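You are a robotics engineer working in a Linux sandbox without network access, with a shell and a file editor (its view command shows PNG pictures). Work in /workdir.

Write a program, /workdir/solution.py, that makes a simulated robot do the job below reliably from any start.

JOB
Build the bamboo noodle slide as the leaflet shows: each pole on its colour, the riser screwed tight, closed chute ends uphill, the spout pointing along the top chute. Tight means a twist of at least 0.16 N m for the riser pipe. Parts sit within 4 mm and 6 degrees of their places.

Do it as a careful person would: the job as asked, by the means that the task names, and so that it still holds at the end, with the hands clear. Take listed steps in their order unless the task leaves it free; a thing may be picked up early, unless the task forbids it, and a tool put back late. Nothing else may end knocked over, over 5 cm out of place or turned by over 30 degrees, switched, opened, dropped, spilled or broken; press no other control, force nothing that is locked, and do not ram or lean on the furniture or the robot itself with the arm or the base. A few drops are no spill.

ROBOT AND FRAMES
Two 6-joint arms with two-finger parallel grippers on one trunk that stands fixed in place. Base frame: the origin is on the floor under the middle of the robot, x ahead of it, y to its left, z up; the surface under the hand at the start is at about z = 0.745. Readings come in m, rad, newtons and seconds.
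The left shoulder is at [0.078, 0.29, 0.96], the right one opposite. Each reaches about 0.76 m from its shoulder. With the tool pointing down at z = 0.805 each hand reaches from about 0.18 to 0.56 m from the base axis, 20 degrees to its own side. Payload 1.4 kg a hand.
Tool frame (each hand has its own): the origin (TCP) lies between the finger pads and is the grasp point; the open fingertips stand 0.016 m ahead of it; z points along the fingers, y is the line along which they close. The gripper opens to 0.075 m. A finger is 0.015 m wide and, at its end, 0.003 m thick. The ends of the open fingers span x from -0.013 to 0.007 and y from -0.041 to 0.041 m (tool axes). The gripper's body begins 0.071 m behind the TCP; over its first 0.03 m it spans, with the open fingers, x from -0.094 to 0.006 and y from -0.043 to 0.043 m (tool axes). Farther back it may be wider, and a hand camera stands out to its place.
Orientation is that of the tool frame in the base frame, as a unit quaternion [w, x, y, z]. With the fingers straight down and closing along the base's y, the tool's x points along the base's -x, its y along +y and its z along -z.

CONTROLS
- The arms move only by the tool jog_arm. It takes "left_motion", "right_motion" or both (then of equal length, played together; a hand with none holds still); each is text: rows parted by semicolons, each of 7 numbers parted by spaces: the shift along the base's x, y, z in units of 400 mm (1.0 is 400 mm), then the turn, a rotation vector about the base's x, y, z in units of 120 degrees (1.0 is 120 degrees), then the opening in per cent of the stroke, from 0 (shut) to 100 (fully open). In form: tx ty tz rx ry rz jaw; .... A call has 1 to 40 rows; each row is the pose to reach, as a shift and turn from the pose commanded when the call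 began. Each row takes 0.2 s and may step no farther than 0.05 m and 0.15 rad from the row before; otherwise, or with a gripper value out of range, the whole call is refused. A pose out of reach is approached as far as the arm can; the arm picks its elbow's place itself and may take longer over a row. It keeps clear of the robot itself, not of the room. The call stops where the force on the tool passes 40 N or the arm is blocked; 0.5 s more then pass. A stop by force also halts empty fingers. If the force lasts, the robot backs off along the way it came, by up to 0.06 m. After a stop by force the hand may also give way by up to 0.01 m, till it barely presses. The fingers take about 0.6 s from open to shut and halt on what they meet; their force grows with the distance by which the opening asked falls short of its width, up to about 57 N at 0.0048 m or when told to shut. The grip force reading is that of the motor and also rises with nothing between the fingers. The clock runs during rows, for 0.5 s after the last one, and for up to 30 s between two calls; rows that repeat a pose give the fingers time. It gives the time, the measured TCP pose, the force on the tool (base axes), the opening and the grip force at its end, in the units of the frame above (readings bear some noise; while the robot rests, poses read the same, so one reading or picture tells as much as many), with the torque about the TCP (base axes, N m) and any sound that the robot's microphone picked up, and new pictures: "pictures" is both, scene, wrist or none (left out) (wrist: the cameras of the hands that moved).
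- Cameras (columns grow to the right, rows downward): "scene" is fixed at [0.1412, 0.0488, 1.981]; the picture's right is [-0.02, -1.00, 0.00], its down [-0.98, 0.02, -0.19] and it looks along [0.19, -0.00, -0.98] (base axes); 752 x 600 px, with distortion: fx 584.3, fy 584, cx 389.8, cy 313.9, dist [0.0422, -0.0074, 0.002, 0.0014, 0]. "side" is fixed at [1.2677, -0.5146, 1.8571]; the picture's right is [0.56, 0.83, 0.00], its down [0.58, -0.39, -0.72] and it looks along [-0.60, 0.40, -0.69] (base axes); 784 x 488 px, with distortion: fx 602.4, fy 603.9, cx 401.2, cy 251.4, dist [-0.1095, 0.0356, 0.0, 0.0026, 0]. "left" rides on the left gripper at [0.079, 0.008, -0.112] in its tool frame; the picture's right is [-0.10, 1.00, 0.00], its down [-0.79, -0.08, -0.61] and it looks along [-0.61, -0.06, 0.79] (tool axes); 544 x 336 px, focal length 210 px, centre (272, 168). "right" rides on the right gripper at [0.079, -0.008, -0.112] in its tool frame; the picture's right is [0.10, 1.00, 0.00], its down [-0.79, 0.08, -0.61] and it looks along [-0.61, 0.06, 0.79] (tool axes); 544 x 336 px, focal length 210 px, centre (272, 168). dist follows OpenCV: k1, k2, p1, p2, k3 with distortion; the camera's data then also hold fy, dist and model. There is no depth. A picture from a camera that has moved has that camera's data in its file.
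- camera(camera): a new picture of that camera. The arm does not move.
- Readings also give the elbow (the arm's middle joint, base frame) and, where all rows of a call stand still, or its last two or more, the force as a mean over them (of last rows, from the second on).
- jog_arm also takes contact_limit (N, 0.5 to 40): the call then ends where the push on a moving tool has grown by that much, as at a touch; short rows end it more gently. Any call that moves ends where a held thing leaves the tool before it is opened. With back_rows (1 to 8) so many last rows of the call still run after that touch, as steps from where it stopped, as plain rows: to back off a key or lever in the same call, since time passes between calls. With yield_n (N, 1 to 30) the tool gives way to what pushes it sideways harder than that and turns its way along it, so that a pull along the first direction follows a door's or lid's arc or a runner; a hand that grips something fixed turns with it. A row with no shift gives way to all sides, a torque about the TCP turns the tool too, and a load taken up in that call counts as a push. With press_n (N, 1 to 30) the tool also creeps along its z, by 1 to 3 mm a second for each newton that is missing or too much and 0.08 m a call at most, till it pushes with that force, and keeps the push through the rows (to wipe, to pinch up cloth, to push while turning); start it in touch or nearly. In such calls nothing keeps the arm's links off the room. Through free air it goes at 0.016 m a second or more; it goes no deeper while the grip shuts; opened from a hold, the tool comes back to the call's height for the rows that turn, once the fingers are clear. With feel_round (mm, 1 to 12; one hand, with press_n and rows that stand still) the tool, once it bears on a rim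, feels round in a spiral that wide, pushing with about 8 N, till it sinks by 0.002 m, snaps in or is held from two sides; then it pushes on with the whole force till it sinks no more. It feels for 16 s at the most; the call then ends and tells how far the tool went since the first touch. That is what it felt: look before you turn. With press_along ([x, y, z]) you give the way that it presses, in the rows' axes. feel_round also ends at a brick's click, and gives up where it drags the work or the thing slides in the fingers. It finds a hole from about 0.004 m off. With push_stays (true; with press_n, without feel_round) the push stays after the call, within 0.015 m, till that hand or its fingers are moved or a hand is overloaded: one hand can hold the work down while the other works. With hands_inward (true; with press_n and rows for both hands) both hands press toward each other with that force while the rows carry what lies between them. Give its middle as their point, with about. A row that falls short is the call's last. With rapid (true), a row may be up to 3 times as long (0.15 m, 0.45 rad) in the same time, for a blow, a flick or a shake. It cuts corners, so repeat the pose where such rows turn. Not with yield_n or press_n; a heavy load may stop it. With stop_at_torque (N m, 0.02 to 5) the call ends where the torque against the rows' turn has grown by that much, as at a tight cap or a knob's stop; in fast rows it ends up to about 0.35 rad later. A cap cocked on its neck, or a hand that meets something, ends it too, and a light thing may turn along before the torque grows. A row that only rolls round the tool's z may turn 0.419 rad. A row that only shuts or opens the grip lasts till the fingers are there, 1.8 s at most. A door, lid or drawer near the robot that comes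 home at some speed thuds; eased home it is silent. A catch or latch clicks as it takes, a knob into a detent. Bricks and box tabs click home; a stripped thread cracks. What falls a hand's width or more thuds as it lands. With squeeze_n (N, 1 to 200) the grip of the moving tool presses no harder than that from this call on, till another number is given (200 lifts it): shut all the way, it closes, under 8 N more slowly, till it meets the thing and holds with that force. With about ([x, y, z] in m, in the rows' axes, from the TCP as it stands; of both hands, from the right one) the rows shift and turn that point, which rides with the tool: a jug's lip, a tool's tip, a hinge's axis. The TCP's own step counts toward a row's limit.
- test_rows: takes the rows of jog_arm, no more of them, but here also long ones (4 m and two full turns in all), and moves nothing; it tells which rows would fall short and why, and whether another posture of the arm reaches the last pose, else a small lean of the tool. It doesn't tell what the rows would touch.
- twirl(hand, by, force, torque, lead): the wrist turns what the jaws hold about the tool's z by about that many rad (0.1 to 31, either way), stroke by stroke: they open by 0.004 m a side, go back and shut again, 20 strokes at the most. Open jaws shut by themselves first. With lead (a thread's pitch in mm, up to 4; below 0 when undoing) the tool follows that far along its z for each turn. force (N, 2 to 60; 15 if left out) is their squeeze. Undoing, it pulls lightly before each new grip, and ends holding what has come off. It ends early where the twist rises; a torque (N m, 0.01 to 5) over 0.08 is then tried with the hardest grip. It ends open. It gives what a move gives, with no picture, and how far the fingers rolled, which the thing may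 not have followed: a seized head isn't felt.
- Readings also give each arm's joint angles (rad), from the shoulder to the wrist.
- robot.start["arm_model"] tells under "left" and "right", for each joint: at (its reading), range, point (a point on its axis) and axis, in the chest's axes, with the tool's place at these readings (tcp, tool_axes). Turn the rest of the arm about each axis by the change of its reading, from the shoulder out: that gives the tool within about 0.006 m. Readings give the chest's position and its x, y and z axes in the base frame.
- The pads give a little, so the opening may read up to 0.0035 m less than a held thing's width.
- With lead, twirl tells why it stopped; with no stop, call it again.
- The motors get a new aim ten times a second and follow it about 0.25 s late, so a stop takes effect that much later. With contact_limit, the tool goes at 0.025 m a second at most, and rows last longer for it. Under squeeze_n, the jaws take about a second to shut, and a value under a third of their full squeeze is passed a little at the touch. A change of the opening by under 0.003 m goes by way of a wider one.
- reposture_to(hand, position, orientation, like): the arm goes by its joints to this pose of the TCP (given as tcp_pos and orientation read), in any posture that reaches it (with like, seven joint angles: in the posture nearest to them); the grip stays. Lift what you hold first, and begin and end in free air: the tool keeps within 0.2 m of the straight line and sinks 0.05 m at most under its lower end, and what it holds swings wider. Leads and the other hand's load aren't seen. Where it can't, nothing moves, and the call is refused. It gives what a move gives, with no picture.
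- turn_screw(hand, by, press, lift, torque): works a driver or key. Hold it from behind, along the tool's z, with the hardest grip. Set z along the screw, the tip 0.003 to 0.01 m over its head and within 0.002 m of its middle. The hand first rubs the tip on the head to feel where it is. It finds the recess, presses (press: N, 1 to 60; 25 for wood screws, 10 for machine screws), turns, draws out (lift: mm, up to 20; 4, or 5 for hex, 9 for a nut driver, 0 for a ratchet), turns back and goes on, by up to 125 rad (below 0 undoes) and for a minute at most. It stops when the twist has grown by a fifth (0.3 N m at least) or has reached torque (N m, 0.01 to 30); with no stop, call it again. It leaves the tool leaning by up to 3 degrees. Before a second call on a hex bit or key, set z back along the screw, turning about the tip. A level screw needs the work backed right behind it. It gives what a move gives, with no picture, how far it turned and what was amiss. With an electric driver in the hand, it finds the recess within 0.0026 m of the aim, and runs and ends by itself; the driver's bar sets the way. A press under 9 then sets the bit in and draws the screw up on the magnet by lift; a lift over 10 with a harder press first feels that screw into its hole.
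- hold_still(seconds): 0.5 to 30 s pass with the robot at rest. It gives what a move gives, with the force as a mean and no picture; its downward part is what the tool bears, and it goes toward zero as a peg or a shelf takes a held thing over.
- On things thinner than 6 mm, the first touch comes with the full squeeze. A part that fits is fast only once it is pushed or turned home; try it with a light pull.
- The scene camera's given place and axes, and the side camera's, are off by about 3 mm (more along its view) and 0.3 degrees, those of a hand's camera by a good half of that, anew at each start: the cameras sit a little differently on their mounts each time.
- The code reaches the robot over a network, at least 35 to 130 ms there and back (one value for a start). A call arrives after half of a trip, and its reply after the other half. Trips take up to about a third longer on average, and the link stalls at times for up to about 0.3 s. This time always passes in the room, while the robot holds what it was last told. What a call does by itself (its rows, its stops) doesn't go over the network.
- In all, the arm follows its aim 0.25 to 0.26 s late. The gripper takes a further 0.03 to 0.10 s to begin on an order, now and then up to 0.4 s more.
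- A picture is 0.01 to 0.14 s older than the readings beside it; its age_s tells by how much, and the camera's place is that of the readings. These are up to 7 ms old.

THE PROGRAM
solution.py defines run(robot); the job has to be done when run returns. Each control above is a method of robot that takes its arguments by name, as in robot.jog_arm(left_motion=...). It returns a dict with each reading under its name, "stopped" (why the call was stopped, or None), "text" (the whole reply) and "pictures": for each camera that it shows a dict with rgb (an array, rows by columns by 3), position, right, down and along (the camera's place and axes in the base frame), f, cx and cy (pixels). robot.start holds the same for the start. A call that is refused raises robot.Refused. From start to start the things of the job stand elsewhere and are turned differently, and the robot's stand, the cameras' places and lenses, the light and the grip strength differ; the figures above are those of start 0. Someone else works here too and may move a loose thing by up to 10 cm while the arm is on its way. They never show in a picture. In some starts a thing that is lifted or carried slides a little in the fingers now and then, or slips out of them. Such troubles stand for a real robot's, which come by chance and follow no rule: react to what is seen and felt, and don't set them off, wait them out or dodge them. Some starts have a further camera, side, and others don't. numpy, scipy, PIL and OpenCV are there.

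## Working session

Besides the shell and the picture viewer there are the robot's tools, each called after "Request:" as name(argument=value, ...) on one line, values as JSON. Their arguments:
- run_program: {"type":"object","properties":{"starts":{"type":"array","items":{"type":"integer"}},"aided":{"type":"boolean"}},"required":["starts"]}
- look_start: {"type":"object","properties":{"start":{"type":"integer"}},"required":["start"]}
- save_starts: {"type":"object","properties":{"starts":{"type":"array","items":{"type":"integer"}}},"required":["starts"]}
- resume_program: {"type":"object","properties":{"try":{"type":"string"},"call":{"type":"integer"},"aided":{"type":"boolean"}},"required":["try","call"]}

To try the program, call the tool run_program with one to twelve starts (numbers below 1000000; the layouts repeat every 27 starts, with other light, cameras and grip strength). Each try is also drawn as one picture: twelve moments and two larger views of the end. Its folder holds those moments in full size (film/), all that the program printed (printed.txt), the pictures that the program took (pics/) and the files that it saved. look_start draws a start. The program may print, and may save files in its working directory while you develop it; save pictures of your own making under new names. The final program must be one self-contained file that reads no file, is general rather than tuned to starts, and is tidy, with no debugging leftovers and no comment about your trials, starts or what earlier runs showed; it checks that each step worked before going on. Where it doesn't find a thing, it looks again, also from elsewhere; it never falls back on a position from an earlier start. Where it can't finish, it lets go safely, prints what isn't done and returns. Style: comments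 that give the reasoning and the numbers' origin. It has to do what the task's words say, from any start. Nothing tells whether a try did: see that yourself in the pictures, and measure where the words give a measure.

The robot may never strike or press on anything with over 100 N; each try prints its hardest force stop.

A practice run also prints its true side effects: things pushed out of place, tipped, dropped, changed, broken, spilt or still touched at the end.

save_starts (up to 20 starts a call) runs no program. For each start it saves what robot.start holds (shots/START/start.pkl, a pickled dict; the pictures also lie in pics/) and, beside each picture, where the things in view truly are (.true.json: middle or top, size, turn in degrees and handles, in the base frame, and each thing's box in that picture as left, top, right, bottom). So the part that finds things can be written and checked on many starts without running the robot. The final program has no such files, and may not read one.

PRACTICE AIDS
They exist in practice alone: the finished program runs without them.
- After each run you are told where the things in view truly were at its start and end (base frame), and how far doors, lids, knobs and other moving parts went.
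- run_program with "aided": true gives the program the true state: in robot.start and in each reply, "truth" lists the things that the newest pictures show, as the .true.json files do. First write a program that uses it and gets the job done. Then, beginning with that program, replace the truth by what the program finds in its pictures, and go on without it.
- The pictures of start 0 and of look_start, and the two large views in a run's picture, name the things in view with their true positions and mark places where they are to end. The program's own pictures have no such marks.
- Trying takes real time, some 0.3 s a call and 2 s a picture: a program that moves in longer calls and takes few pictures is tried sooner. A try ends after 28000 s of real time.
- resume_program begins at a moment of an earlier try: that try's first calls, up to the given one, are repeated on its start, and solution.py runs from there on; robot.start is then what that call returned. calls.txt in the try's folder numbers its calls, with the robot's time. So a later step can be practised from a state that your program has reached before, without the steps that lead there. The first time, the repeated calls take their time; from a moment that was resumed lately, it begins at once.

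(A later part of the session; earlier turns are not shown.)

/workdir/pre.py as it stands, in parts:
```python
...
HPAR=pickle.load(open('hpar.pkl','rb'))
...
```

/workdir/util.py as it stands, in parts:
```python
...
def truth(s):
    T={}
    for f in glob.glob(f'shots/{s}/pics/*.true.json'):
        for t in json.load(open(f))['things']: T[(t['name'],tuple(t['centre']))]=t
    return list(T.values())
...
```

```bash
cd /workdir && ls -la . src runs | head -100 && cat src/x_base.py && cat src/x_vis.py
```

```text
.:
total 212
drwxr-xr-x  8 agent agent   4096 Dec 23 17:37 .
drwxr-xr-x 22 root  root    4096 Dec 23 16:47 ..
-rw-r--r--  1 agent agent   2957 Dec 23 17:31 bundle.py
-rw-r--r--  1 agent agent 121813 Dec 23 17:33 cal.pkl
-rw-r--r--  1 agent agent    474 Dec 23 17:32 hpar.pkl
-rw-r--r--  1 agent agent   1201 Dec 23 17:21 k0.py
-rw-r--r--  1 agent agent    757 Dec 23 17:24 mont.py
drwxr-xr-x  2 agent agent   4096 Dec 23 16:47 pics
-rw-r--r--  1 agent agent    831 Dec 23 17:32 pre.py
-rw-r--r--  1 agent agent   5475 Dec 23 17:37 qpar.pkl
drwxr-xr-x  7 agent agent   4096 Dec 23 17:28 runs
drwxr-xr-x 29 agent agent   4096 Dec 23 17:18 shots
-rw-r--r--  1 agent agent   5079 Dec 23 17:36 shp0.py
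-rw-r--r--  1 agent agent   7047 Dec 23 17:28 solution.py
drwxr-xr-x  2 agent agent   4096 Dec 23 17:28 src
drwxr-xr-x  3 agent agent   4096 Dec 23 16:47 start0
-rw-r--r--  1 agent agent    790 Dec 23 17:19 stats.py
-rw-r--r--  1 agent agent   1720 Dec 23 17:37 t.py
-rw-r--r--  1 agent agent   2364 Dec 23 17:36 t2.py
-rw-r--r--  1 agent agent    633 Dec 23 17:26 util.py
drwxr-xr-x  2 agent agent   4096 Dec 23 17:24 v

runs:
total 28
drwxr-xr-x 7 agent agent 4096 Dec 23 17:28 .
drwxr-xr-x 8 agent agent 4096 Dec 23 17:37 ..
drwxr-xr-x 3 agent agent 4096 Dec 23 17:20 003_start21
drwxr-xr-x 4 agent agent 4096 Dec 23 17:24 004_start0
drwxr-xr-x 4 agent agent 4096 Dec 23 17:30 005_start21
drwxr-xr-x 4 agent agent 4096 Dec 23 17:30 005_start4
drwxr-xr-x 4 agent agent 4096 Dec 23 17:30 005_start8

src:
total 32
drwxr-xr-x 2 agent agent 4096 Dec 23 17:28 .
drwxr-xr-x 8 agent agent 4096 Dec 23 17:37 ..
-rw-r--r-- 1 agent agent 1242 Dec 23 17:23 e1.py
-rw-r--r-- 1 agent agent 2606 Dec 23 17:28 e2.py
-rw-r--r-- 1 agent agent 4441 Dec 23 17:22 x_base.py
-rw-r--r-- 1 agent agent 6822 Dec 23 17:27 x_vis.py
import math, pickle, time
import numpy as np, cv2
from scipy.spatial.transform import Rotation as Rot
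np.set_printoptions(precision=4,suppress=True,linewidth=170)
SIDE={'left':1.0,'right':-1.0}
LO=np.array([-2.58,-1.53589,0.03491,-1.53589,-1.53589,-2.05949]);HI=np.array([2.58,2.05949,3.05433,1.53589,1.53589,2.05949])
def rot(v): return cv2.Rodrigues(np.asarray(v,float))[0]
def rotvec(R): return Rot.from_matrix(R).as_rotvec()
def pose(R=None,p=(0,0,0)):
    T=np.eye(4)
    if R is not None: T[:3,:3]=R
    T[:3,3]=p; return T
def inv(T): return pose(T[:3,:3].T,-T[:3,:3].T@T[:3,3])
def rx(a): return rot([a,0,0])
def ry(a): return rot([0,a,0])
def rz(a): return rot([0,0,a])
def canon(hand,j):
    s=-SIDE[hand]
    return np.array([s*j[0],j[1],j[3],j[4],s*(j[5]-math.pi/2),s*j[6]])
def frames(hand,q):
    F=[pose(rz(q[0]),[0.06,0.3*SIDE[hand],0.96])]
    for R,p in((ry(q[1]),[0.02,0,0]),(ry(q[2]),[0,0,0.264]),(ry(q[3]),[-0.06,0,0.245]),(rx(q[4]),[0,0,0.074]),(rz(q[5]),[0,0,0]),(None,[0.044,0,0.1663])):
        F.append(F[-1]@pose(R,p))
    return F
def fk(hand,q): return frames(hand,q)[-1]
L2=math.hypot(.06,.245);A2=math.atan2(.06,.245)
def ik(hand,T,margin=0.0):
    R=T[:3,:3];w=T[:3,3]-R@[0.044,0,0.1663]-[0.06,0.3*SIDE[hand],0.96]
    q1=math.atan2(w[1],w[0]);M=rz(-q1)@R
    q5=-math.asin(np.clip(M[1,2],-1,1));ph=math.atan2(M[0,2],M[2,2])
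    if ph<-math.pi/2: ph+=2*math.pi
    q6=math.atan2(M[1,0],M[1,1])
    r=math.hypot(w[0],w[1])-0.02-0.074*math.sin(ph);z=w[2]-0.074*math.cos(ph)
    c=(r*r+z*z-.264**2-L2**2)/(2*.264*L2)
    if abs(c)>1: return None
    e=math.acos(c);q2=math.atan2(r,z)-math.atan2(L2*math.sin(e),.264+L2*math.cos(e))
    q=np.array([q1,q2,e+A2,ph-q2-e-A2,q5,q6])
    if (q<LO+margin).any() or (q>HI-margin).any(): return None
    return q
DOWN=np.diag([-1.,1,-1])
def aim(yaw,tilt,roll=0): return rz(math.radians(yaw))@ry(-math.radians(tilt))@DOWN@rz(math.radians(roll))
def tcp(r,hand):
    w,x,y,z=r[hand+'_orientation'];return pose(Rot.from_quat([x,y,z,w]).as_matrix(),r[hand+'_tcp_pos'])
def campose(p): return pose(np.array([p['right'],p['down'],p['along']]).T,p['position'])
class Bot:
    def __init__(s,robot,cmd=None):
        s.r=robot;s.last=robot.start;s.log=[]
        s.cmd={h:tcp(s.last,h) for h in SIDE};s.jaw={h:100 if s.last[h+'_gripper_width']>.07 else 0 for h in SIDE}
        if cmd: s.cmd.update(cmd)
        s.rec('start',s.last)
    def rec(s,tag,r):
        s.log.append(dict(tag=tag,cmd={h:s.cmd[h].copy() for h in SIDE},r={k:v for k,v in r.items() if k not in('scene','left','right','side')}))
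    def save(s): pickle.dump(s.log,open('log.pkl','wb'))
    def q(s,h): return canon(h,s.last[h+'_joint angles'])
    def T(s,h): return fk(h,s.q(h))
    def rows(s,h,Ts,jaw=None,tag='',**kw):
        if jaw is not None: s.jaw[h]=jaw
        pics=kw.pop('pictures',None)
        for i in range(0,len(Ts),40):
            C=s.cmd[h];part=Ts[i:i+40]
            txt=';'.join(' '.join('%.5f'%v for v in [*((T[:3,3]-C[:3,3])/0.4),*(rotvec(T[:3,:3]@C[:3,:3].T)/math.radians(120)),s.jaw[h]]) for T in part)
            if pics and i+40>=len(Ts): kw['pictures']=pics
            r=s.r.jog_arm(**{h+'_motion':txt},**kw);s.last=r;s.cmd[h]=part[-1].copy()
            if r['stopped']:
                print('STOP',r['stopped']);s.cmd[h]=tcp(r,h);s.rec(tag,r);return r
            s.rec(tag,r)
        return r
    def line(s,h,T,step=0.04,ang=0.12,hold=0,**kw):
        C=s.cmd[h];d=T[:3,3]-C[:3,3];w=rotvec(T[:3,:3]@C[:3,:3].T)
        n=max(1,math.ceil(max(np.linalg.norm(d)/step,np.linalg.norm(w)/ang)))
        return s.rows(h,[pose(rot(w*k/n)@C[:3,:3],C[:3,3]+d*k/n) for k in range(1,n+1)]+[T]*hold,**kw)
    def joint(s,h,T,hold=1,**kw):
        a=ik(h,s.cmd[h],-0.2);b=ik(h,T)
        if b is None: print('unreachable',h,T[:3,3]);return None
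        n=1
        while True:
            Ts=[fk(h,a+(b-a)*k/n) for k in range(n+1)]
            if all(np.linalg.norm(x[:3,3]-y[:3,3])<.04 and np.linalg.norm(rotvec(x[:3,:3]@y[:3,:3].T))<.13 for x,y in zip(Ts,Ts[1:])): break
            n+=1
        return s.rows(h,Ts[1:]+[T]*hold,**kw)
    def pic(s,c,tag=''):
        r=s.r.camera(camera=c);s.rec(tag,r);return r['pictures'][c]
    def show(s,h,tag=''):
        T=tcp(s.last,h);C=s.cmd[h]
        print(tag,h,'pos',T[:3,3],'err mm',(T[:3,3]-C[:3,3])*1e3,'deg',np.degrees(rotvec(T[:3,:3]@C[:3,:3].T)),'F',s.last[h+'_wrist_force'],'w',s.last[h+'_gripper_width'],'t',s.last['clock'])
def unit(v): return v/np.maximum(np.linalg.norm(v,axis=-1,keepdims=True),1e-12)
def apply(T,P): return np.asarray(P,float)@T[:3,:3].T+T[:3,3]
def twist(x): return pose(rot(x[3:]),x[:3])
MATS=['any','table','board','wood','red','white','blue','black','yellow','brass','green','cane','pith','rack','hoop','wicker','hand']
def loft(rings,mats,caps=None,closed=False):
    """rings (k,n,3); mats per band (str or list per column)"""
    rings=np.asarray(rings,float);k,n=rings.shape[:2];F=[];M=[]
    for i in range(k if closed else k-1):
        for j in range(n):
            a,b,c,d=i*n+j,i*n+(j+1)%n,(i+1)%k*n+(j+1)%n,(i+1)%k*n+j
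            m=mats if isinstance(mats,str) else mats[i]
            m=m if isinstance(m,str) else m[j]
            F+=[(a,b,c),(a,c,d)];M+=[m,m]
    if caps:
        tris=caps[2] if len(caps)>2 else [(0,j,j+1) for j in range(1,n-1)]
        for t in tris:
            F+=[t[::-1],tuple((k-1)*n+v for v in t)];M+=[caps[0],caps[1]]
    return rings.reshape(-1,3),np.array(F),np.array([MATS.index(m) for m in M])
def lathe(prof,mats,n=24,at=(0,0,0),caps=None):
    a=np.arange(n)*2*math.pi/n
    rings=[np.c_[r*np.cos(a),r*np.sin(a),np.full(n,z)]+at for r,z in prof]
    m=[mats]*len(prof) if isinstance(mats,str) else mats
    return loft(rings,m,caps or (m[0],m[-1]))
def rod(r,z0,z1,mat,at=(0,0,0),n=24): return lathe([(r,z0),(r,z1)],mat,n,at)
def box(lo,hi,mat):
    return loft([[(lo[0],lo[1],z),(hi[0],lo[1],z),(hi[0],hi[1],z),(lo[0],hi[1],z)] for z in(lo[2],hi[2])],mat,(mat,mat))
def trough(under,over,x0,x1,m_under,m_over,m_end):
    n=len(under);ring=list(under)+list(over)[::-1]
    tris=[t for j in range(n-1) for t in((j,j+1,2*n-2-j),(j,2*n-2-j,2*n-1-j))]
    return loft([[(x,y,z) for y,z in ring] for x in(x0,x1)],[[m_under]*(n-1)+[m_end]+[m_over]*(n-1)+[m_end]],(m_end,m_end,tris))
def moved(piece,T): return (apply(T,piece[0]),)+piece[1:]
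def mirror(half): return [(-y,z) for y,z in half[::-1] if y>0]+list(half)
class Shape:
    def __init__(s,*pieces):
        V=[];F=[];M=[];o=0
        for v,f,m in pieces: V.append(v);F.append(f+o);M.append(m);o+=len(v)
        s.V,s.F,s.M=np.vstack(V),np.vstack(F),np.concatenate(M)
        t=s.V[s.F];s.N=unit(np.cross(t[:,1]-t[:,0],t[:,2]-t[:,0]));s.D=(s.N*t[:,0]).sum(1)
        e=np.sort(np.vstack([s.F[:,[0,1]],s.F[:,[1,2]],s.F[:,[2,0]]]),1);f=np.tile(np.arange(len(s.F)),3)
        o=np.lexsort(e.T);e,f=e[o][::2],f[o].reshape(-1,2)
        c=(s.N[f[:,0]]*s.N[f[:,1]]).sum(1);paint=s.M[f[:,0]]!=s.M[f[:,1]]
        k=(c<.9999)|paint
        s.E,s.EF,s.sharp=e[k],f[k],((c<.8)|paint)[k]
class View:
    def __init__(s,p):
        s.rgb=np.asarray(p['rgb'])[:,:,:3];s.T=pose(Rot.from_matrix(campose(p)[:3,:3]).as_matrix(),p['position']);s.f=np.array([p['f'],p.get('fy',p['f'])]);s.c=np.array([p['cx'],p['cy']])-0.5
        s.k=np.array(p.get('dist',[0]*5),float);s.img=s.rgb.astype(np.float32);s.h,s.w=s.rgb.shape[:2]
    def pix(s,P):
        xy=P[...,:2]/np.maximum(P[...,2:],1e-3)
        if s.k.any():
            xy=np.clip(xy,-1.3,1.3);x,y=xy[...,0],xy[...,1];r=x*x+y*y;k1,k2,p1,p2,k3=s.k;g=1+r*(k1+r*(k2+r*k3))
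            xy=np.stack([x*g+2*p1*x*y+p2*(r+2*x*x),y*g+p1*(r+2*y*y)+2*p2*x*y],-1)
        return xy*s.f+s.c
    def look(s,uv,img=None):
        uv=np.asarray(uv,np.float32);m=uv.reshape(-1,2);n=len(m);pad=(-n)%1024
        m=np.vstack([m,np.zeros((pad,2),np.float32)]).reshape(-1,1024,2);img=s.img if img is None else img
        return cv2.remap(img,m,None,cv2.INTER_LINEAR,borderMode=cv2.BORDER_REPLICATE).reshape((-1,)+img.shape[2:])[:n].reshape(uv.shape[:-1]+img.shape[2:])
class Sight:
    """front faces of bodies [(shape,T in camera frame)]"""
    def __init__(s,bodies):
        tri=[];mat=[];own=[]
        for i,(sh,T) in enumerate(bodies):
            eye=inv(T)[:3,3];k=sh.N@eye>sh.D;t=apply(T,sh.V)[sh.F[k]];ok=t[:,:,2].max(1)>.01
            tri.append(t[ok]);mat.append(sh.M[k][ok]);own.append(np.full(ok.sum(),i))
        t=np.vstack(tri);s.mat=np.concatenate(mat);s.own=np.concatenate(own)
        xy=t[:,:,:2]/np.maximum(t[:,:,2:],1e-4);s.lo=xy.min(1).astype(np.float32);s.hi=xy.max(1).astype(np.float32)
        s.side=np.stack([np.cross(t[:,1],t[:,2]),np.cross(t[:,2],t[:,0]),np.cross(t[:,0],t[:,1])],1)
        s.vol=(t[:,0]*s.side[:,0]).sum(1)
    def hit(s,xy):
        n=len(xy);depth=np.full(n,9.0);mat=np.zeros(n,int);own=np.full(n,-1)
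        if n==0: return depth,mat,own
        k=np.flatnonzero((s.hi>=xy.min(0)).all(1)&(s.lo<=xy.max(0)).all(1));q=xy.astype(np.float32)
        i,j=np.nonzero((q[:,:1]>=s.lo[k,0])&(q[:,:1]<=s.hi[k,0])&(q[:,1:]>=s.lo[k,1])&(q[:,1:]<=s.hi[k,1]));j=k[j]
        w=np.einsum('nab,nb->na',s.side[j],np.c_[xy[i],np.ones(len(i))]);ok=(w<=0).all(1)&(w.sum(1)<0)
        i,j=i[ok],j[ok];z=s.vol[j]/w[ok].sum(1);o=np.argsort(-z)
        depth[i[o]]=z[o];mat[i[o]]=s.mat[j[o]];own[i[o]]=s.own[j[o]]
        return depth,mat,own
def outline(view,sh,T,sight,me,spacing=3.0):
    eye=inv(T)[:3,3];front=(sh.N@eye>sh.D)[sh.EF]
    use=np.flatnonzero((front[:,0]!=front[:,1])|(front[:,0]&sh.sharp))
    V=apply(T,sh.V);a,b=V[sh.E[use,0]],V[sh.E[use,1]]
    L=np.linalg.norm(np.cross(a,b),axis=1)/np.maximum((a[:,2]+b[:,2])/2,.04)**2*view.f[0]/spacing
    L=np.minimum(L,300)*(np.maximum(a[:,2],b[:,2])>.02);cum=np.cumsum(L);u=np.arange(.5,cum[-1] if len(cum) else 0)
    k=np.searchsorted(cum,u);t=(1-(cum[k]-u)/L[k])[:,None];e=use[k]
    P=a[k]*(1-t)+b[k]*t;d=unit(b[k]-a[k]);uv=view.pix(P)
    ok=(P[:,2]>.02)&(uv>3).all(1)&(uv<[view.w-4,view.h-4]).all(1);P,d,uv,e,t=P[ok],d[ok],uv[ok],e[ok],t[ok]
    tg=unit(view.pix(P+d*1e-4)-uv);n=np.c_[-tg[:,1],tg[:,0]];xy=P[:,:2]/P[:,2:]
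    z,m,o=sight.hit(np.vstack([xy-n*.15/view.f,xy+n*.15/view.f,xy-n*1.6/view.f,xy+n*1.6/view.f]));z,m,o=z.reshape(4,-1),m.reshape(4,-1),o.reshape(4,-1)
    ok=(z[:2].min(0)>P[:,2]-.0015)&((o[:2]==me).any(0))
    return dict(P=apply(inv(T),P)[ok],uv=uv[ok],n=n[ok],mat=m[2:,ok],near=m[:2,ok],own=o[2:,ok],z=z[2:,ok],e=e[ok],t=t[ok])
def peaks(view,uv,n,R):
    t=np.arange(-R-1.5,R+1.51,.5);tg=np.c_[n[:,1],-n[:,0]]
    prof=sum(view.look(uv[:,None]+n[:,None]*t[None,:,None]+tg[:,None]*s) for s in(-1,0,1))/3
    g=np.linalg.norm(prof[:,3:]-prof[:,:-3],axis=2)
    return (t[3:]+t[:-3])/2,g,prof
def match(view,o,R):
    t,g,prof=peaks(view,o['uv'],o['n'],R)
    pk=(g[:,1:-1]>=g[:,:-2])&(g[:,1:-1]>g[:,2:]);sc=np.minimum(g[:,1:-1],50)*pk*np.exp(-.5*(t[1:-1]/R*1.5)**2)
    j=sc.argmax(1)+1;i=np.arange(len(j));a,b,c=g[i,j-1],g[i,j],g[i,j+1]
    return t[j]+.25*(a-c)/np.minimum(a-2*b+c,-1e-6),np.clip((b-8)/25,0,1)*(sc.max(1)>0)
def draw(view,outs,sc=3):
    im=cv2.resize(view.rgb[:,:,::-1],None,fx=sc,fy=sc,interpolation=cv2.INTER_CUBIC)
    for o in outs:
        for u in o['uv']: cv2.circle(im,tuple(int(v) for v in ((u+.5)*sc-.5)*16),12,(255,255,0),-1,cv2.LINE_AA,4)
    return im
```

```bash
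cd /workdir && cat shp0.py pre.py util.py mont.py && cat src/e2.py
```

```text
PAR=dict(h=.018,bw=.125,disc=.021,pr=.008,ph=.022,red_x=-.078,red_y=-.139,white_x=-.005,white_y=-.155,blue_x=.084,blue_y=-.155,black_x=.088,black_y=-.071,yellow_x=.088,yellow_y=.098,stud_x=.087,stud_y=.185,
 fr=.018,fh=.004,sr=.007,sh=.018,tub_x=-.052,tub_y=.107,cr=.068,ct=.006,cl=.01,ch=.01,fx=-.072,fy=0.,postx=.02,posty=.015,
 y1=.029,y2=.022,z2=.026,y3=.009,z3=.018)
def fork(p): 
    over=mirror([(p['y3'],p['z3']),(p['y2'],p['z2']),(p['y1'],.04),(.034,.04)])
    return trough([(y,0) for y,z in over],over,-.011,.011,'wood','wood','wood')
def board(p):
    P=[box((-p['bw'],-.21,-p['h']),(p['bw'],.21,0),'board')]
    for c in('red','white','blue','black','yellow'):
        at=(p[c+'_x'],p[c+'_y'],0);P+=[rod(p['disc'],0,.0003,c,at),rod(p['pr'],0.0003,p['ph'],'wood',at)]
    at=(p['stud_x'],p['stud_y'],0);P+=[rod(p['fr'],0,p['fh'],'brass',at),rod(p['sr'],p['fh'],p['sh'],'brass',at)]
    for k in range(4): P.append(moved(box((p['cr'],-p['cl'],0),(p['cr']+p['ct'],p['cl'],p['ch']),'wood'),pose(rz((k+.5)*math.pi/2),(p['tub_x'],p['tub_y'],0))))
    top=.116-p['h']-.04
    P+=[box((p['fx']-p['postx'],p['fy']-p['posty'],0),(p['fx']+p['postx'],p['fy']+p['posty'],top),'wood'),moved(fork(p),pose(rz(math.pi/2),(p['fx'],p['fy'],top)))]
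    return Shape(*P)
def table(): return Shape(box((.1,-.6,.7),(.9,1.2,.745),'table'))
def fitview(v,bodies,Tc,Rs=(8,5,3,2,2),mask=None,use=None):
    for R in Rs:
        rel=[(sh,inv(Tc)@T) for sh,T in bodies];S=Sight(rel);J=[];r=[];W=[];O=[]
        for i,(sh,T) in enumerate(rel):
            if use and i not in use: continue
            o=outline(v,sh,T,S,i)
            if len(o['uv'])==0: continue
            d,w=match(v,o,R)
            if mask is not None: w=w*(v.look(o['uv'],mask)<.01)
            P=apply(T,o['P']);g=np.c_[o['n']*v.f/P[:,2:],-(o['n']*v.f*P[:,:2]).sum(1)/P[:,2]**2]
            J.append(np.c_[g,np.cross(P,g)]);r.append(d);W.append(w);O.append(o)
        J=np.vstack(J);r=np.concatenate(r);W=np.concatenate(W);x=np.zeros(6)
        for it in range(8):
            w=W/(1+((r-J@x)/(R/4))**2);H=J.T@(J*w[:,None])+np.diag([1e3]*3+[1e2]*3);x=np.linalg.solve(H,J.T@(w*r))
        Tc=Tc@inv(twist(x))
    e=r-J@x
    return Tc,O,np.median(np.abs(e[W>.3])),H
FZ=[.014,.008,-.004,-.022,-.04,-.056,-.066]
HPAR=dict(fx0=.007,fx1=.007,tipz=.014,**{f'b{i}':v for i,v in enumerate([.004,-.004,-.017,-.031,-.045,-.065,-.09])},**{f't{i}':v for i,v in enumerate([.002,.003,.004,.007,.013,.022,.024])})
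def finger(p,s):
    rings=[]
    for i,z in enumerate(FZ):
        z=p['tipz'] if i==0 else z
        f=p['fx0']+(p['fx1']-p['fx0'])*i/6;b=p[f'b{i}'];t=p[f't{i}']
        r=[(f,0,z),(f,t,z),(b,.002,z),(b,0,z)];r=[(x,s*y,z) for x,y,z in r]
        rings.append(r if s>0 else r[::-1])
    return Shape(loft(rings[::-1],'hand',('hand','hand')))
PALM=Shape(box((-.09,-.04,-.1),(.012,.04,-.066),'hand'),box((-.09,-.055,-.1),(-.02,.055,-.07),'hand'))
def handbodies(p,w,T=np.eye(4),use=True): return [(finger(p,s),T@pose(None,(0,s*w/2,0)),use) for s in(1,-1)]+[(PALM,T,False)]
QPAR=dict(pr=.014,br=.015,b0=.008,b1=.024,tr=.005,th=.014,rr=.0155,rl=.245,rf=.02,rtr=.0065,rth=.016,rkx=.055,rky=.085,
 tr0=.0645,tr1=.0645,tri=.058,trf=.058,tf=.006,h0=.012,h1=.034,hw=.002,sr=.068,sri=.054,sh=.024,st=.005,sb=.056,sf=.003,sfr=.052,
 nr=.006,nz0=.024,nz1=.022,nl=.069,cy=.025,cyi=.021,cz=.004,cw=.005,cwz=.023,cry=.025)
PL=dict(red=.086,blue=.143,white=.132,yellow=.209,black=.189)
def pole(p,c):
    L=PL[c]-p['th'];r=p['pr'];b=p['br']
    return Shape(lathe([(r,0),(r,L-p['b1']),(b,L-p['b1']+1e-4),(b,L-p['b0']-1e-4),(r,L-p['b0']),(r,L)],['green',c,c,c,'green'],caps=('pith','pith')),rod(p['tr'],L,PL[c],'wood'))
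def riser(p): return Shape(lathe([(p['rr'],0),(p['rr'],p['rf']),(p['rr'],p['rl'])],['brass','green'],caps=('brass','green')),rod(p['rtr'],p['rl'],p['rl']+p['rth'],'brass'))
def rack(p): return Shape(box((-p['rkx'],-p['rky'],0),(p['rkx'],p['rky'],.02),'rack'))
def tub(p):
    r=lambda z:p['tr0']+(p['tr1']-p['tr0'])*z/.048
    zs=[0,p['h0']-p['hw'],p['h0']+p['hw'],p['h1']-p['hw'],p['h1']+p['hw'],.048]
    return Shape(lathe([(r(z),z) for z in zs]+[(p['tri'],.048),(p['trf'],p['tf'])],['wood','hoop','wood','hoop','wood','wood','wood'],40))
def strainer(p): return Shape(lathe([(p['sb'],0),(p['sb'],p['sh']-p['st']),(p['sr'],p['sh']-p['st']),(p['sr'],p['sh']),(p['sri'],p['sh']),(p['sfr'],p['sf'])],'wicker',40))
def spout(p):
    a=np.arange(12)*math.pi/6
    return Shape(lathe([(.016,0),(.016,.034)],['green'],caps=('green','pith')),loft([[(x,p['nr']*math.cos(t),z+p['nr']*math.sin(t)) for t in a] for x,z in((.012,p['nz0']),(p['nl'],p['nz1']))],'green',('green','green')))
def chute(p,L):
    a=np.linspace(-math.pi/2,math.pi/2,11)
    un=[(p['cy']*math.sin(t),.024-.024*math.cos(t)) for t in a];ov=[(p['cyi']*math.sin(t),.024-(.024-p['cz'])*math.cos(t)) for t in a]
    wall=[(y,min(z,p['cwz']-1e-4)) for y,z in ov]
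    return Shape(trough(un,ov,-L/2,L/2,'green','cane','cane'),trough(wall,[(y,p['cwz']) for y,z in ov],-L/2+1e-4,-L/2+p['cw'],'wicker','wicker','wicker'))
CL={'short':.19,'medium':.27,'long':.3}
for f in('src/x_base.py','util.py','src/x_vis.py','shp0.py','bundle.py'): exec(open(f).read())
HPAR=pickle.load(open('hpar.pkl','rb'))
def handmask(v,M,w):
    m=np.zeros((v.h,v.w),np.uint8);C=inv(M)
    for sh,T,_ in handbodies(HPAR,w):
        for t in v.pix(apply(C@T,sh.V))[sh.F]: cv2.fillConvexPoly(m,np.round(t).astype(np.int32),1)
    m[236:,150:394]=1;m[240:300,120:440 if M[1,3]>0 else 425]=1;m[240:300,100 if M[1,3]<0 else 120:400]=1
    return cv2.dilate(m,np.ones((11,11),np.uint8)).astype(np.float32)
def mountfit(st,h,more=()):
    views=[];v=View(st['pictures'][h]);M=inv(fk(h,canon(h,st[h+'_joint angles'])))@v.T
    w=dict(v=v,T=M,prior=(.002,.003),key=0)
    bundle(lambda p,i:handbodies(p,.075,use=lambda o:((o['own']==-1).any(0)&(o['P'][:,2]>-.058))*1.),HPAR,[],[w],Rs=(8,5,3,2),quiet=True)
    return M,w['T']
import json,glob
def loadstart(s): return pickle.load(open(f'shots/{s}/start.pkl','rb'))
def truth(s):
    T={}
    for f in glob.glob(f'shots/{s}/pics/*.true.json'):
        for t in json.load(open(f))['things']: T[(t['name'],tuple(t['centre']))]=t
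    return list(T.values())
def ray0(p,uv):
    K=np.array([[p['f'],0,p['cx']],[0,p.get('fy',p['f']),p['cy']],[0,0,1]])
    x=cv2.undistortPoints(np.array([uv],float).reshape(1,1,2),K,np.array(p.get('dist',[0]*5),float)).ravel()
    return np.array([p['right'],p['down'],p['along']]).T@[x[0],x[1],1]
def onz(p,uv,z):
    d=ray0(p,uv);return p['position']+d*(z-p['position'][2])/d[2]
import sys
from PIL import Image,ImageDraw
def mont(files,out,cols=2,scale=1.5,crop=None):
    ims=[]
    for f in files:
        im=Image.open(f).convert('RGB')
        if crop: im=im.crop(crop)
        im=im.resize((int(im.width*scale),int(im.height*scale)),Image.LANCZOS)
        ImageDraw.Draw(im).text((3,3),f.split('/')[-1],fill='cyan');ims.append(im)
    w=max(i.width for i in ims);h=max(i.height for i in ims)
    W=Image.new('RGB',(w*cols,h*((len(ims)+cols-1)//cols)))
    for k,im in enumerate(ims): W.paste(im,((k%cols)*w,(k//cols)*h))
    W.save(out)
if __name__=='__main__':
    cols=int(sys.argv[1]);sc=float(sys.argv[2]);crop=None if sys.argv[3]=='-' else tuple(map(int,sys.argv[3].split(',')))
    mont(sys.argv[4:],'v/m.png',cols,sc,crop)
def run(robot):
    b=Bot(robot);rng=np.random.default_rng(1)
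    tr={t['name']:t for t in robot.start['truth']}
    c=np.array(tr['slide board']['centre']);rk=np.array(tr['red banded pole']['centre'])
    HP=np.array([(0,0,.016),(.09,0,-.112),(.006,.09,-.07),(.006,-.09,-.07),(-.094,.09,-.07),(-.094,-.09,-.07),(-.044,0,-.2)])
    def free(T):
        P=HP@T[:3,:3].T+T[:3,3]
        return P[:,2].min()>.875 and not ((P[:,0]>rk[0]-.07)&(P[:,1]<rk[1]+.13)&(P[:,2]<1.08)).any() and P[:,0].max()<.6 and P[:,0].min()>.17
    def pathfree(h,T):
        a=ik(h,b.cmd[h],-.2);q=ik(h,T,.05)
        return q is not None and all(free(fk(h,a+(q-a)*t)) for t in np.linspace(0.1,1,12))
    feats=np.array([(-.078,-.139),(-.005,-.155),(.084,-.155),(.088,-.071),(.088,.098),(.087,.185),(-.1,.057),(-.1,.157),(0,.057),(0,.157)])+c[:2]-[.008,0]
    park={'left':pose(aim(70,20),[.17,.56,1.0]),'right':pose(aim(-70,20),[.17,-.56,1.0])}
    try:
        for h,o in(('left','right'),('right','left')):
            b.joint(o,park[o])
            mount=inv(tcp(robot.start,h))@campose(robot.start['pictures'][h])
            n=0
            for tries in range(40000):
                p=np.array([rng.uniform(.22,.5),c[1]+rng.uniform(-.25,.25),rng.uniform(.88,1.03)])
                yaw=math.degrees(math.atan2(p[1]-.3*SIDE[h],p[0]-.06))
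                T=pose(aim(yaw+rng.uniform(-40,40),rng.uniform(-5,55),rng.uniform(-90,90)*(n%2)),p)
                if not pathfree(h,T): continue
                C=inv(T@mount);P=np.c_[feats,np.full(10,.763)]@C[:3,:3].T+C[:3,3];uv=P[:,:2]/P[:,2:]*210+[272,168]
                vis=(P[:,2]>0)&(uv[:,0]>20)&(uv[:,0]<524)&(uv[:,1]>15)&((uv[:,1]<150)|((abs(uv[:,0]-272)>130)&(uv[:,1]<300))|((abs(uv[:,0]-272)<40)&(uv[:,1]<225)))
                if vis.sum()<5 or vis[:6].sum()<3: continue
                b.joint(h,T,pictures='wrist',tag='cal');n+=1
                if n in(3,8):
                    for d in((.015,0,0),(-.015,0,0),(0,.015,0),(0,-.015,0),(0,0,.015),(0,0,-.01)):
                        b.rows(h,[pose(None,d)@T]*2+[T]*2,pictures='wrist',tag='back')
                if n==2:
                    for j in(75,50,25,0,100): b.rows(h,[T]*4,jaw=j,pictures='wrist',tag='jaw')
                if n>=26: break
            b.joint(h,park[h])
        b.pic('scene','clear');b.pic('side','clear')
        b.joint('right',pose(aim(30,60),[.27,-.15,1.1]))
        for R,roll in((60,0),(60,-90),(60,90),(10,0)):
            b.joint('right',pose(aim(20,R,roll),[.36,-.12,1.0]))
            b.joint('left',pose(aim(-75,70),[.33,.06,1.04]),pictures='wrist',tag='hand')
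    finally: b.save()
```

View /workdir/start0/pics/000_scene.png

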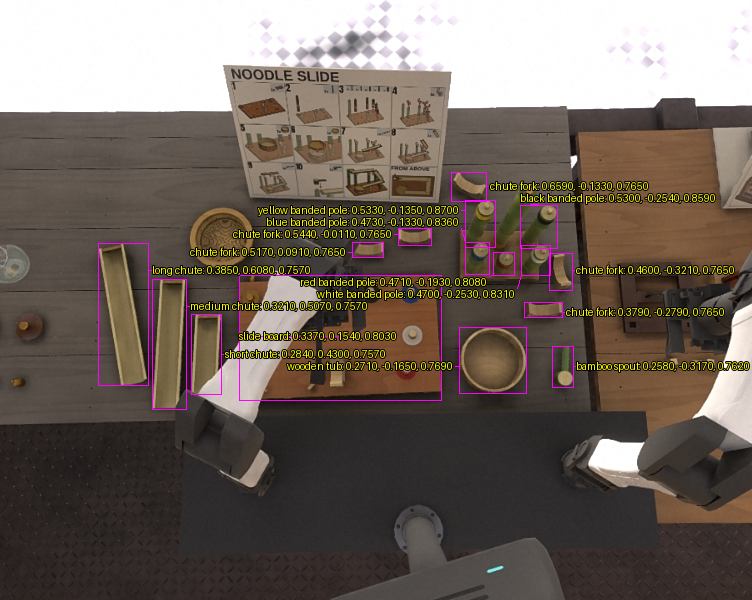

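View /workdir/start0/pics/000_side.png

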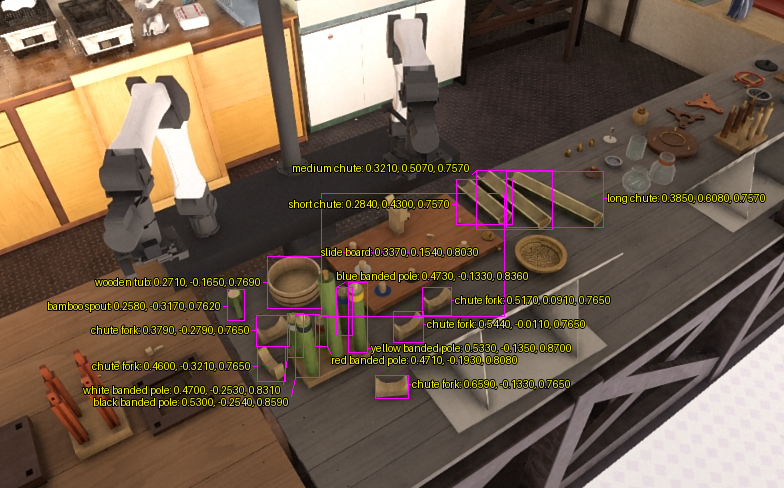

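```bash
cd /workdir && ls runs/004_start0/pics && python3 mont.py 2 1.8 - runs/004_start0/pics/00{2,3,4,5,6,7}*.png && cat src/e1.py && cat bundle.py && python3 -c "
exec(open('pre.py').read())
print(pickle.load(open('qpar.pkl','rb')))
print(HPAR)
c=pickle.load(open('cal.pkl','rb'));print(type(c),c[0] if isinstance(c,(tuple,list)) else c.keys())
for t in truth(0): print(t)
" | cut -c1-900
```

```text
000_left.json
000_left.png
000_right.json
000_right.png
000_scene.json
000_scene.png
000_side.json
000_side.png
002_left.json
002_left.png
003_left.json
003_left.png
005_left.json
005_left.png
006_left.json
006_left.png
007_left.json
007_left.png
008_left.json
008_left.png
010_left.json
010_left.png
011_left.json
011_left.png
012_left.json
012_left.png
015_left.json
015_left.png
016_left.json
016_left.png
017_left.json
017_left.png
018_left.json
018_left.png
020_left.json
020_left.png
021_left.json
021_left.png
022_left.json
022_left.png
024_left.json
024_left.png
025_left.json
025_left.png
026_left.json
026_left.png
028_left.json
028_left.png
029_right.json
029_right.png
030_right.json
030_right.png
031_right.json
031_right.png
033_right.json
033_right.png
034_right.json
034_right.png
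035_right.json
035_right.png
037_right.json
037_right.png
038_right.json
038_right.png
039_scene.json
039_scene.png
040_side.json
040_side.pngTraceback (most recent call last):
  File "/workdir/mont.py", line 16, in <module>
    mont(sys.argv[4:],'v/m.png',cols,sc,crop)
    ~~~~^^^^^^^^^^^^^^^^^^^^^^^^^^^^^^^^^^^^^
  File "/workdir/mont.py", line 6, in mont
    im=Image.open(f).convert('RGB')
       ~~~~~~~~~~^^^
    fp = builtins.open(filename, "rb")
FileNotFoundError: [Errno 2] No such file or directory: 'runs/004_start0/pics/004*.png'
```

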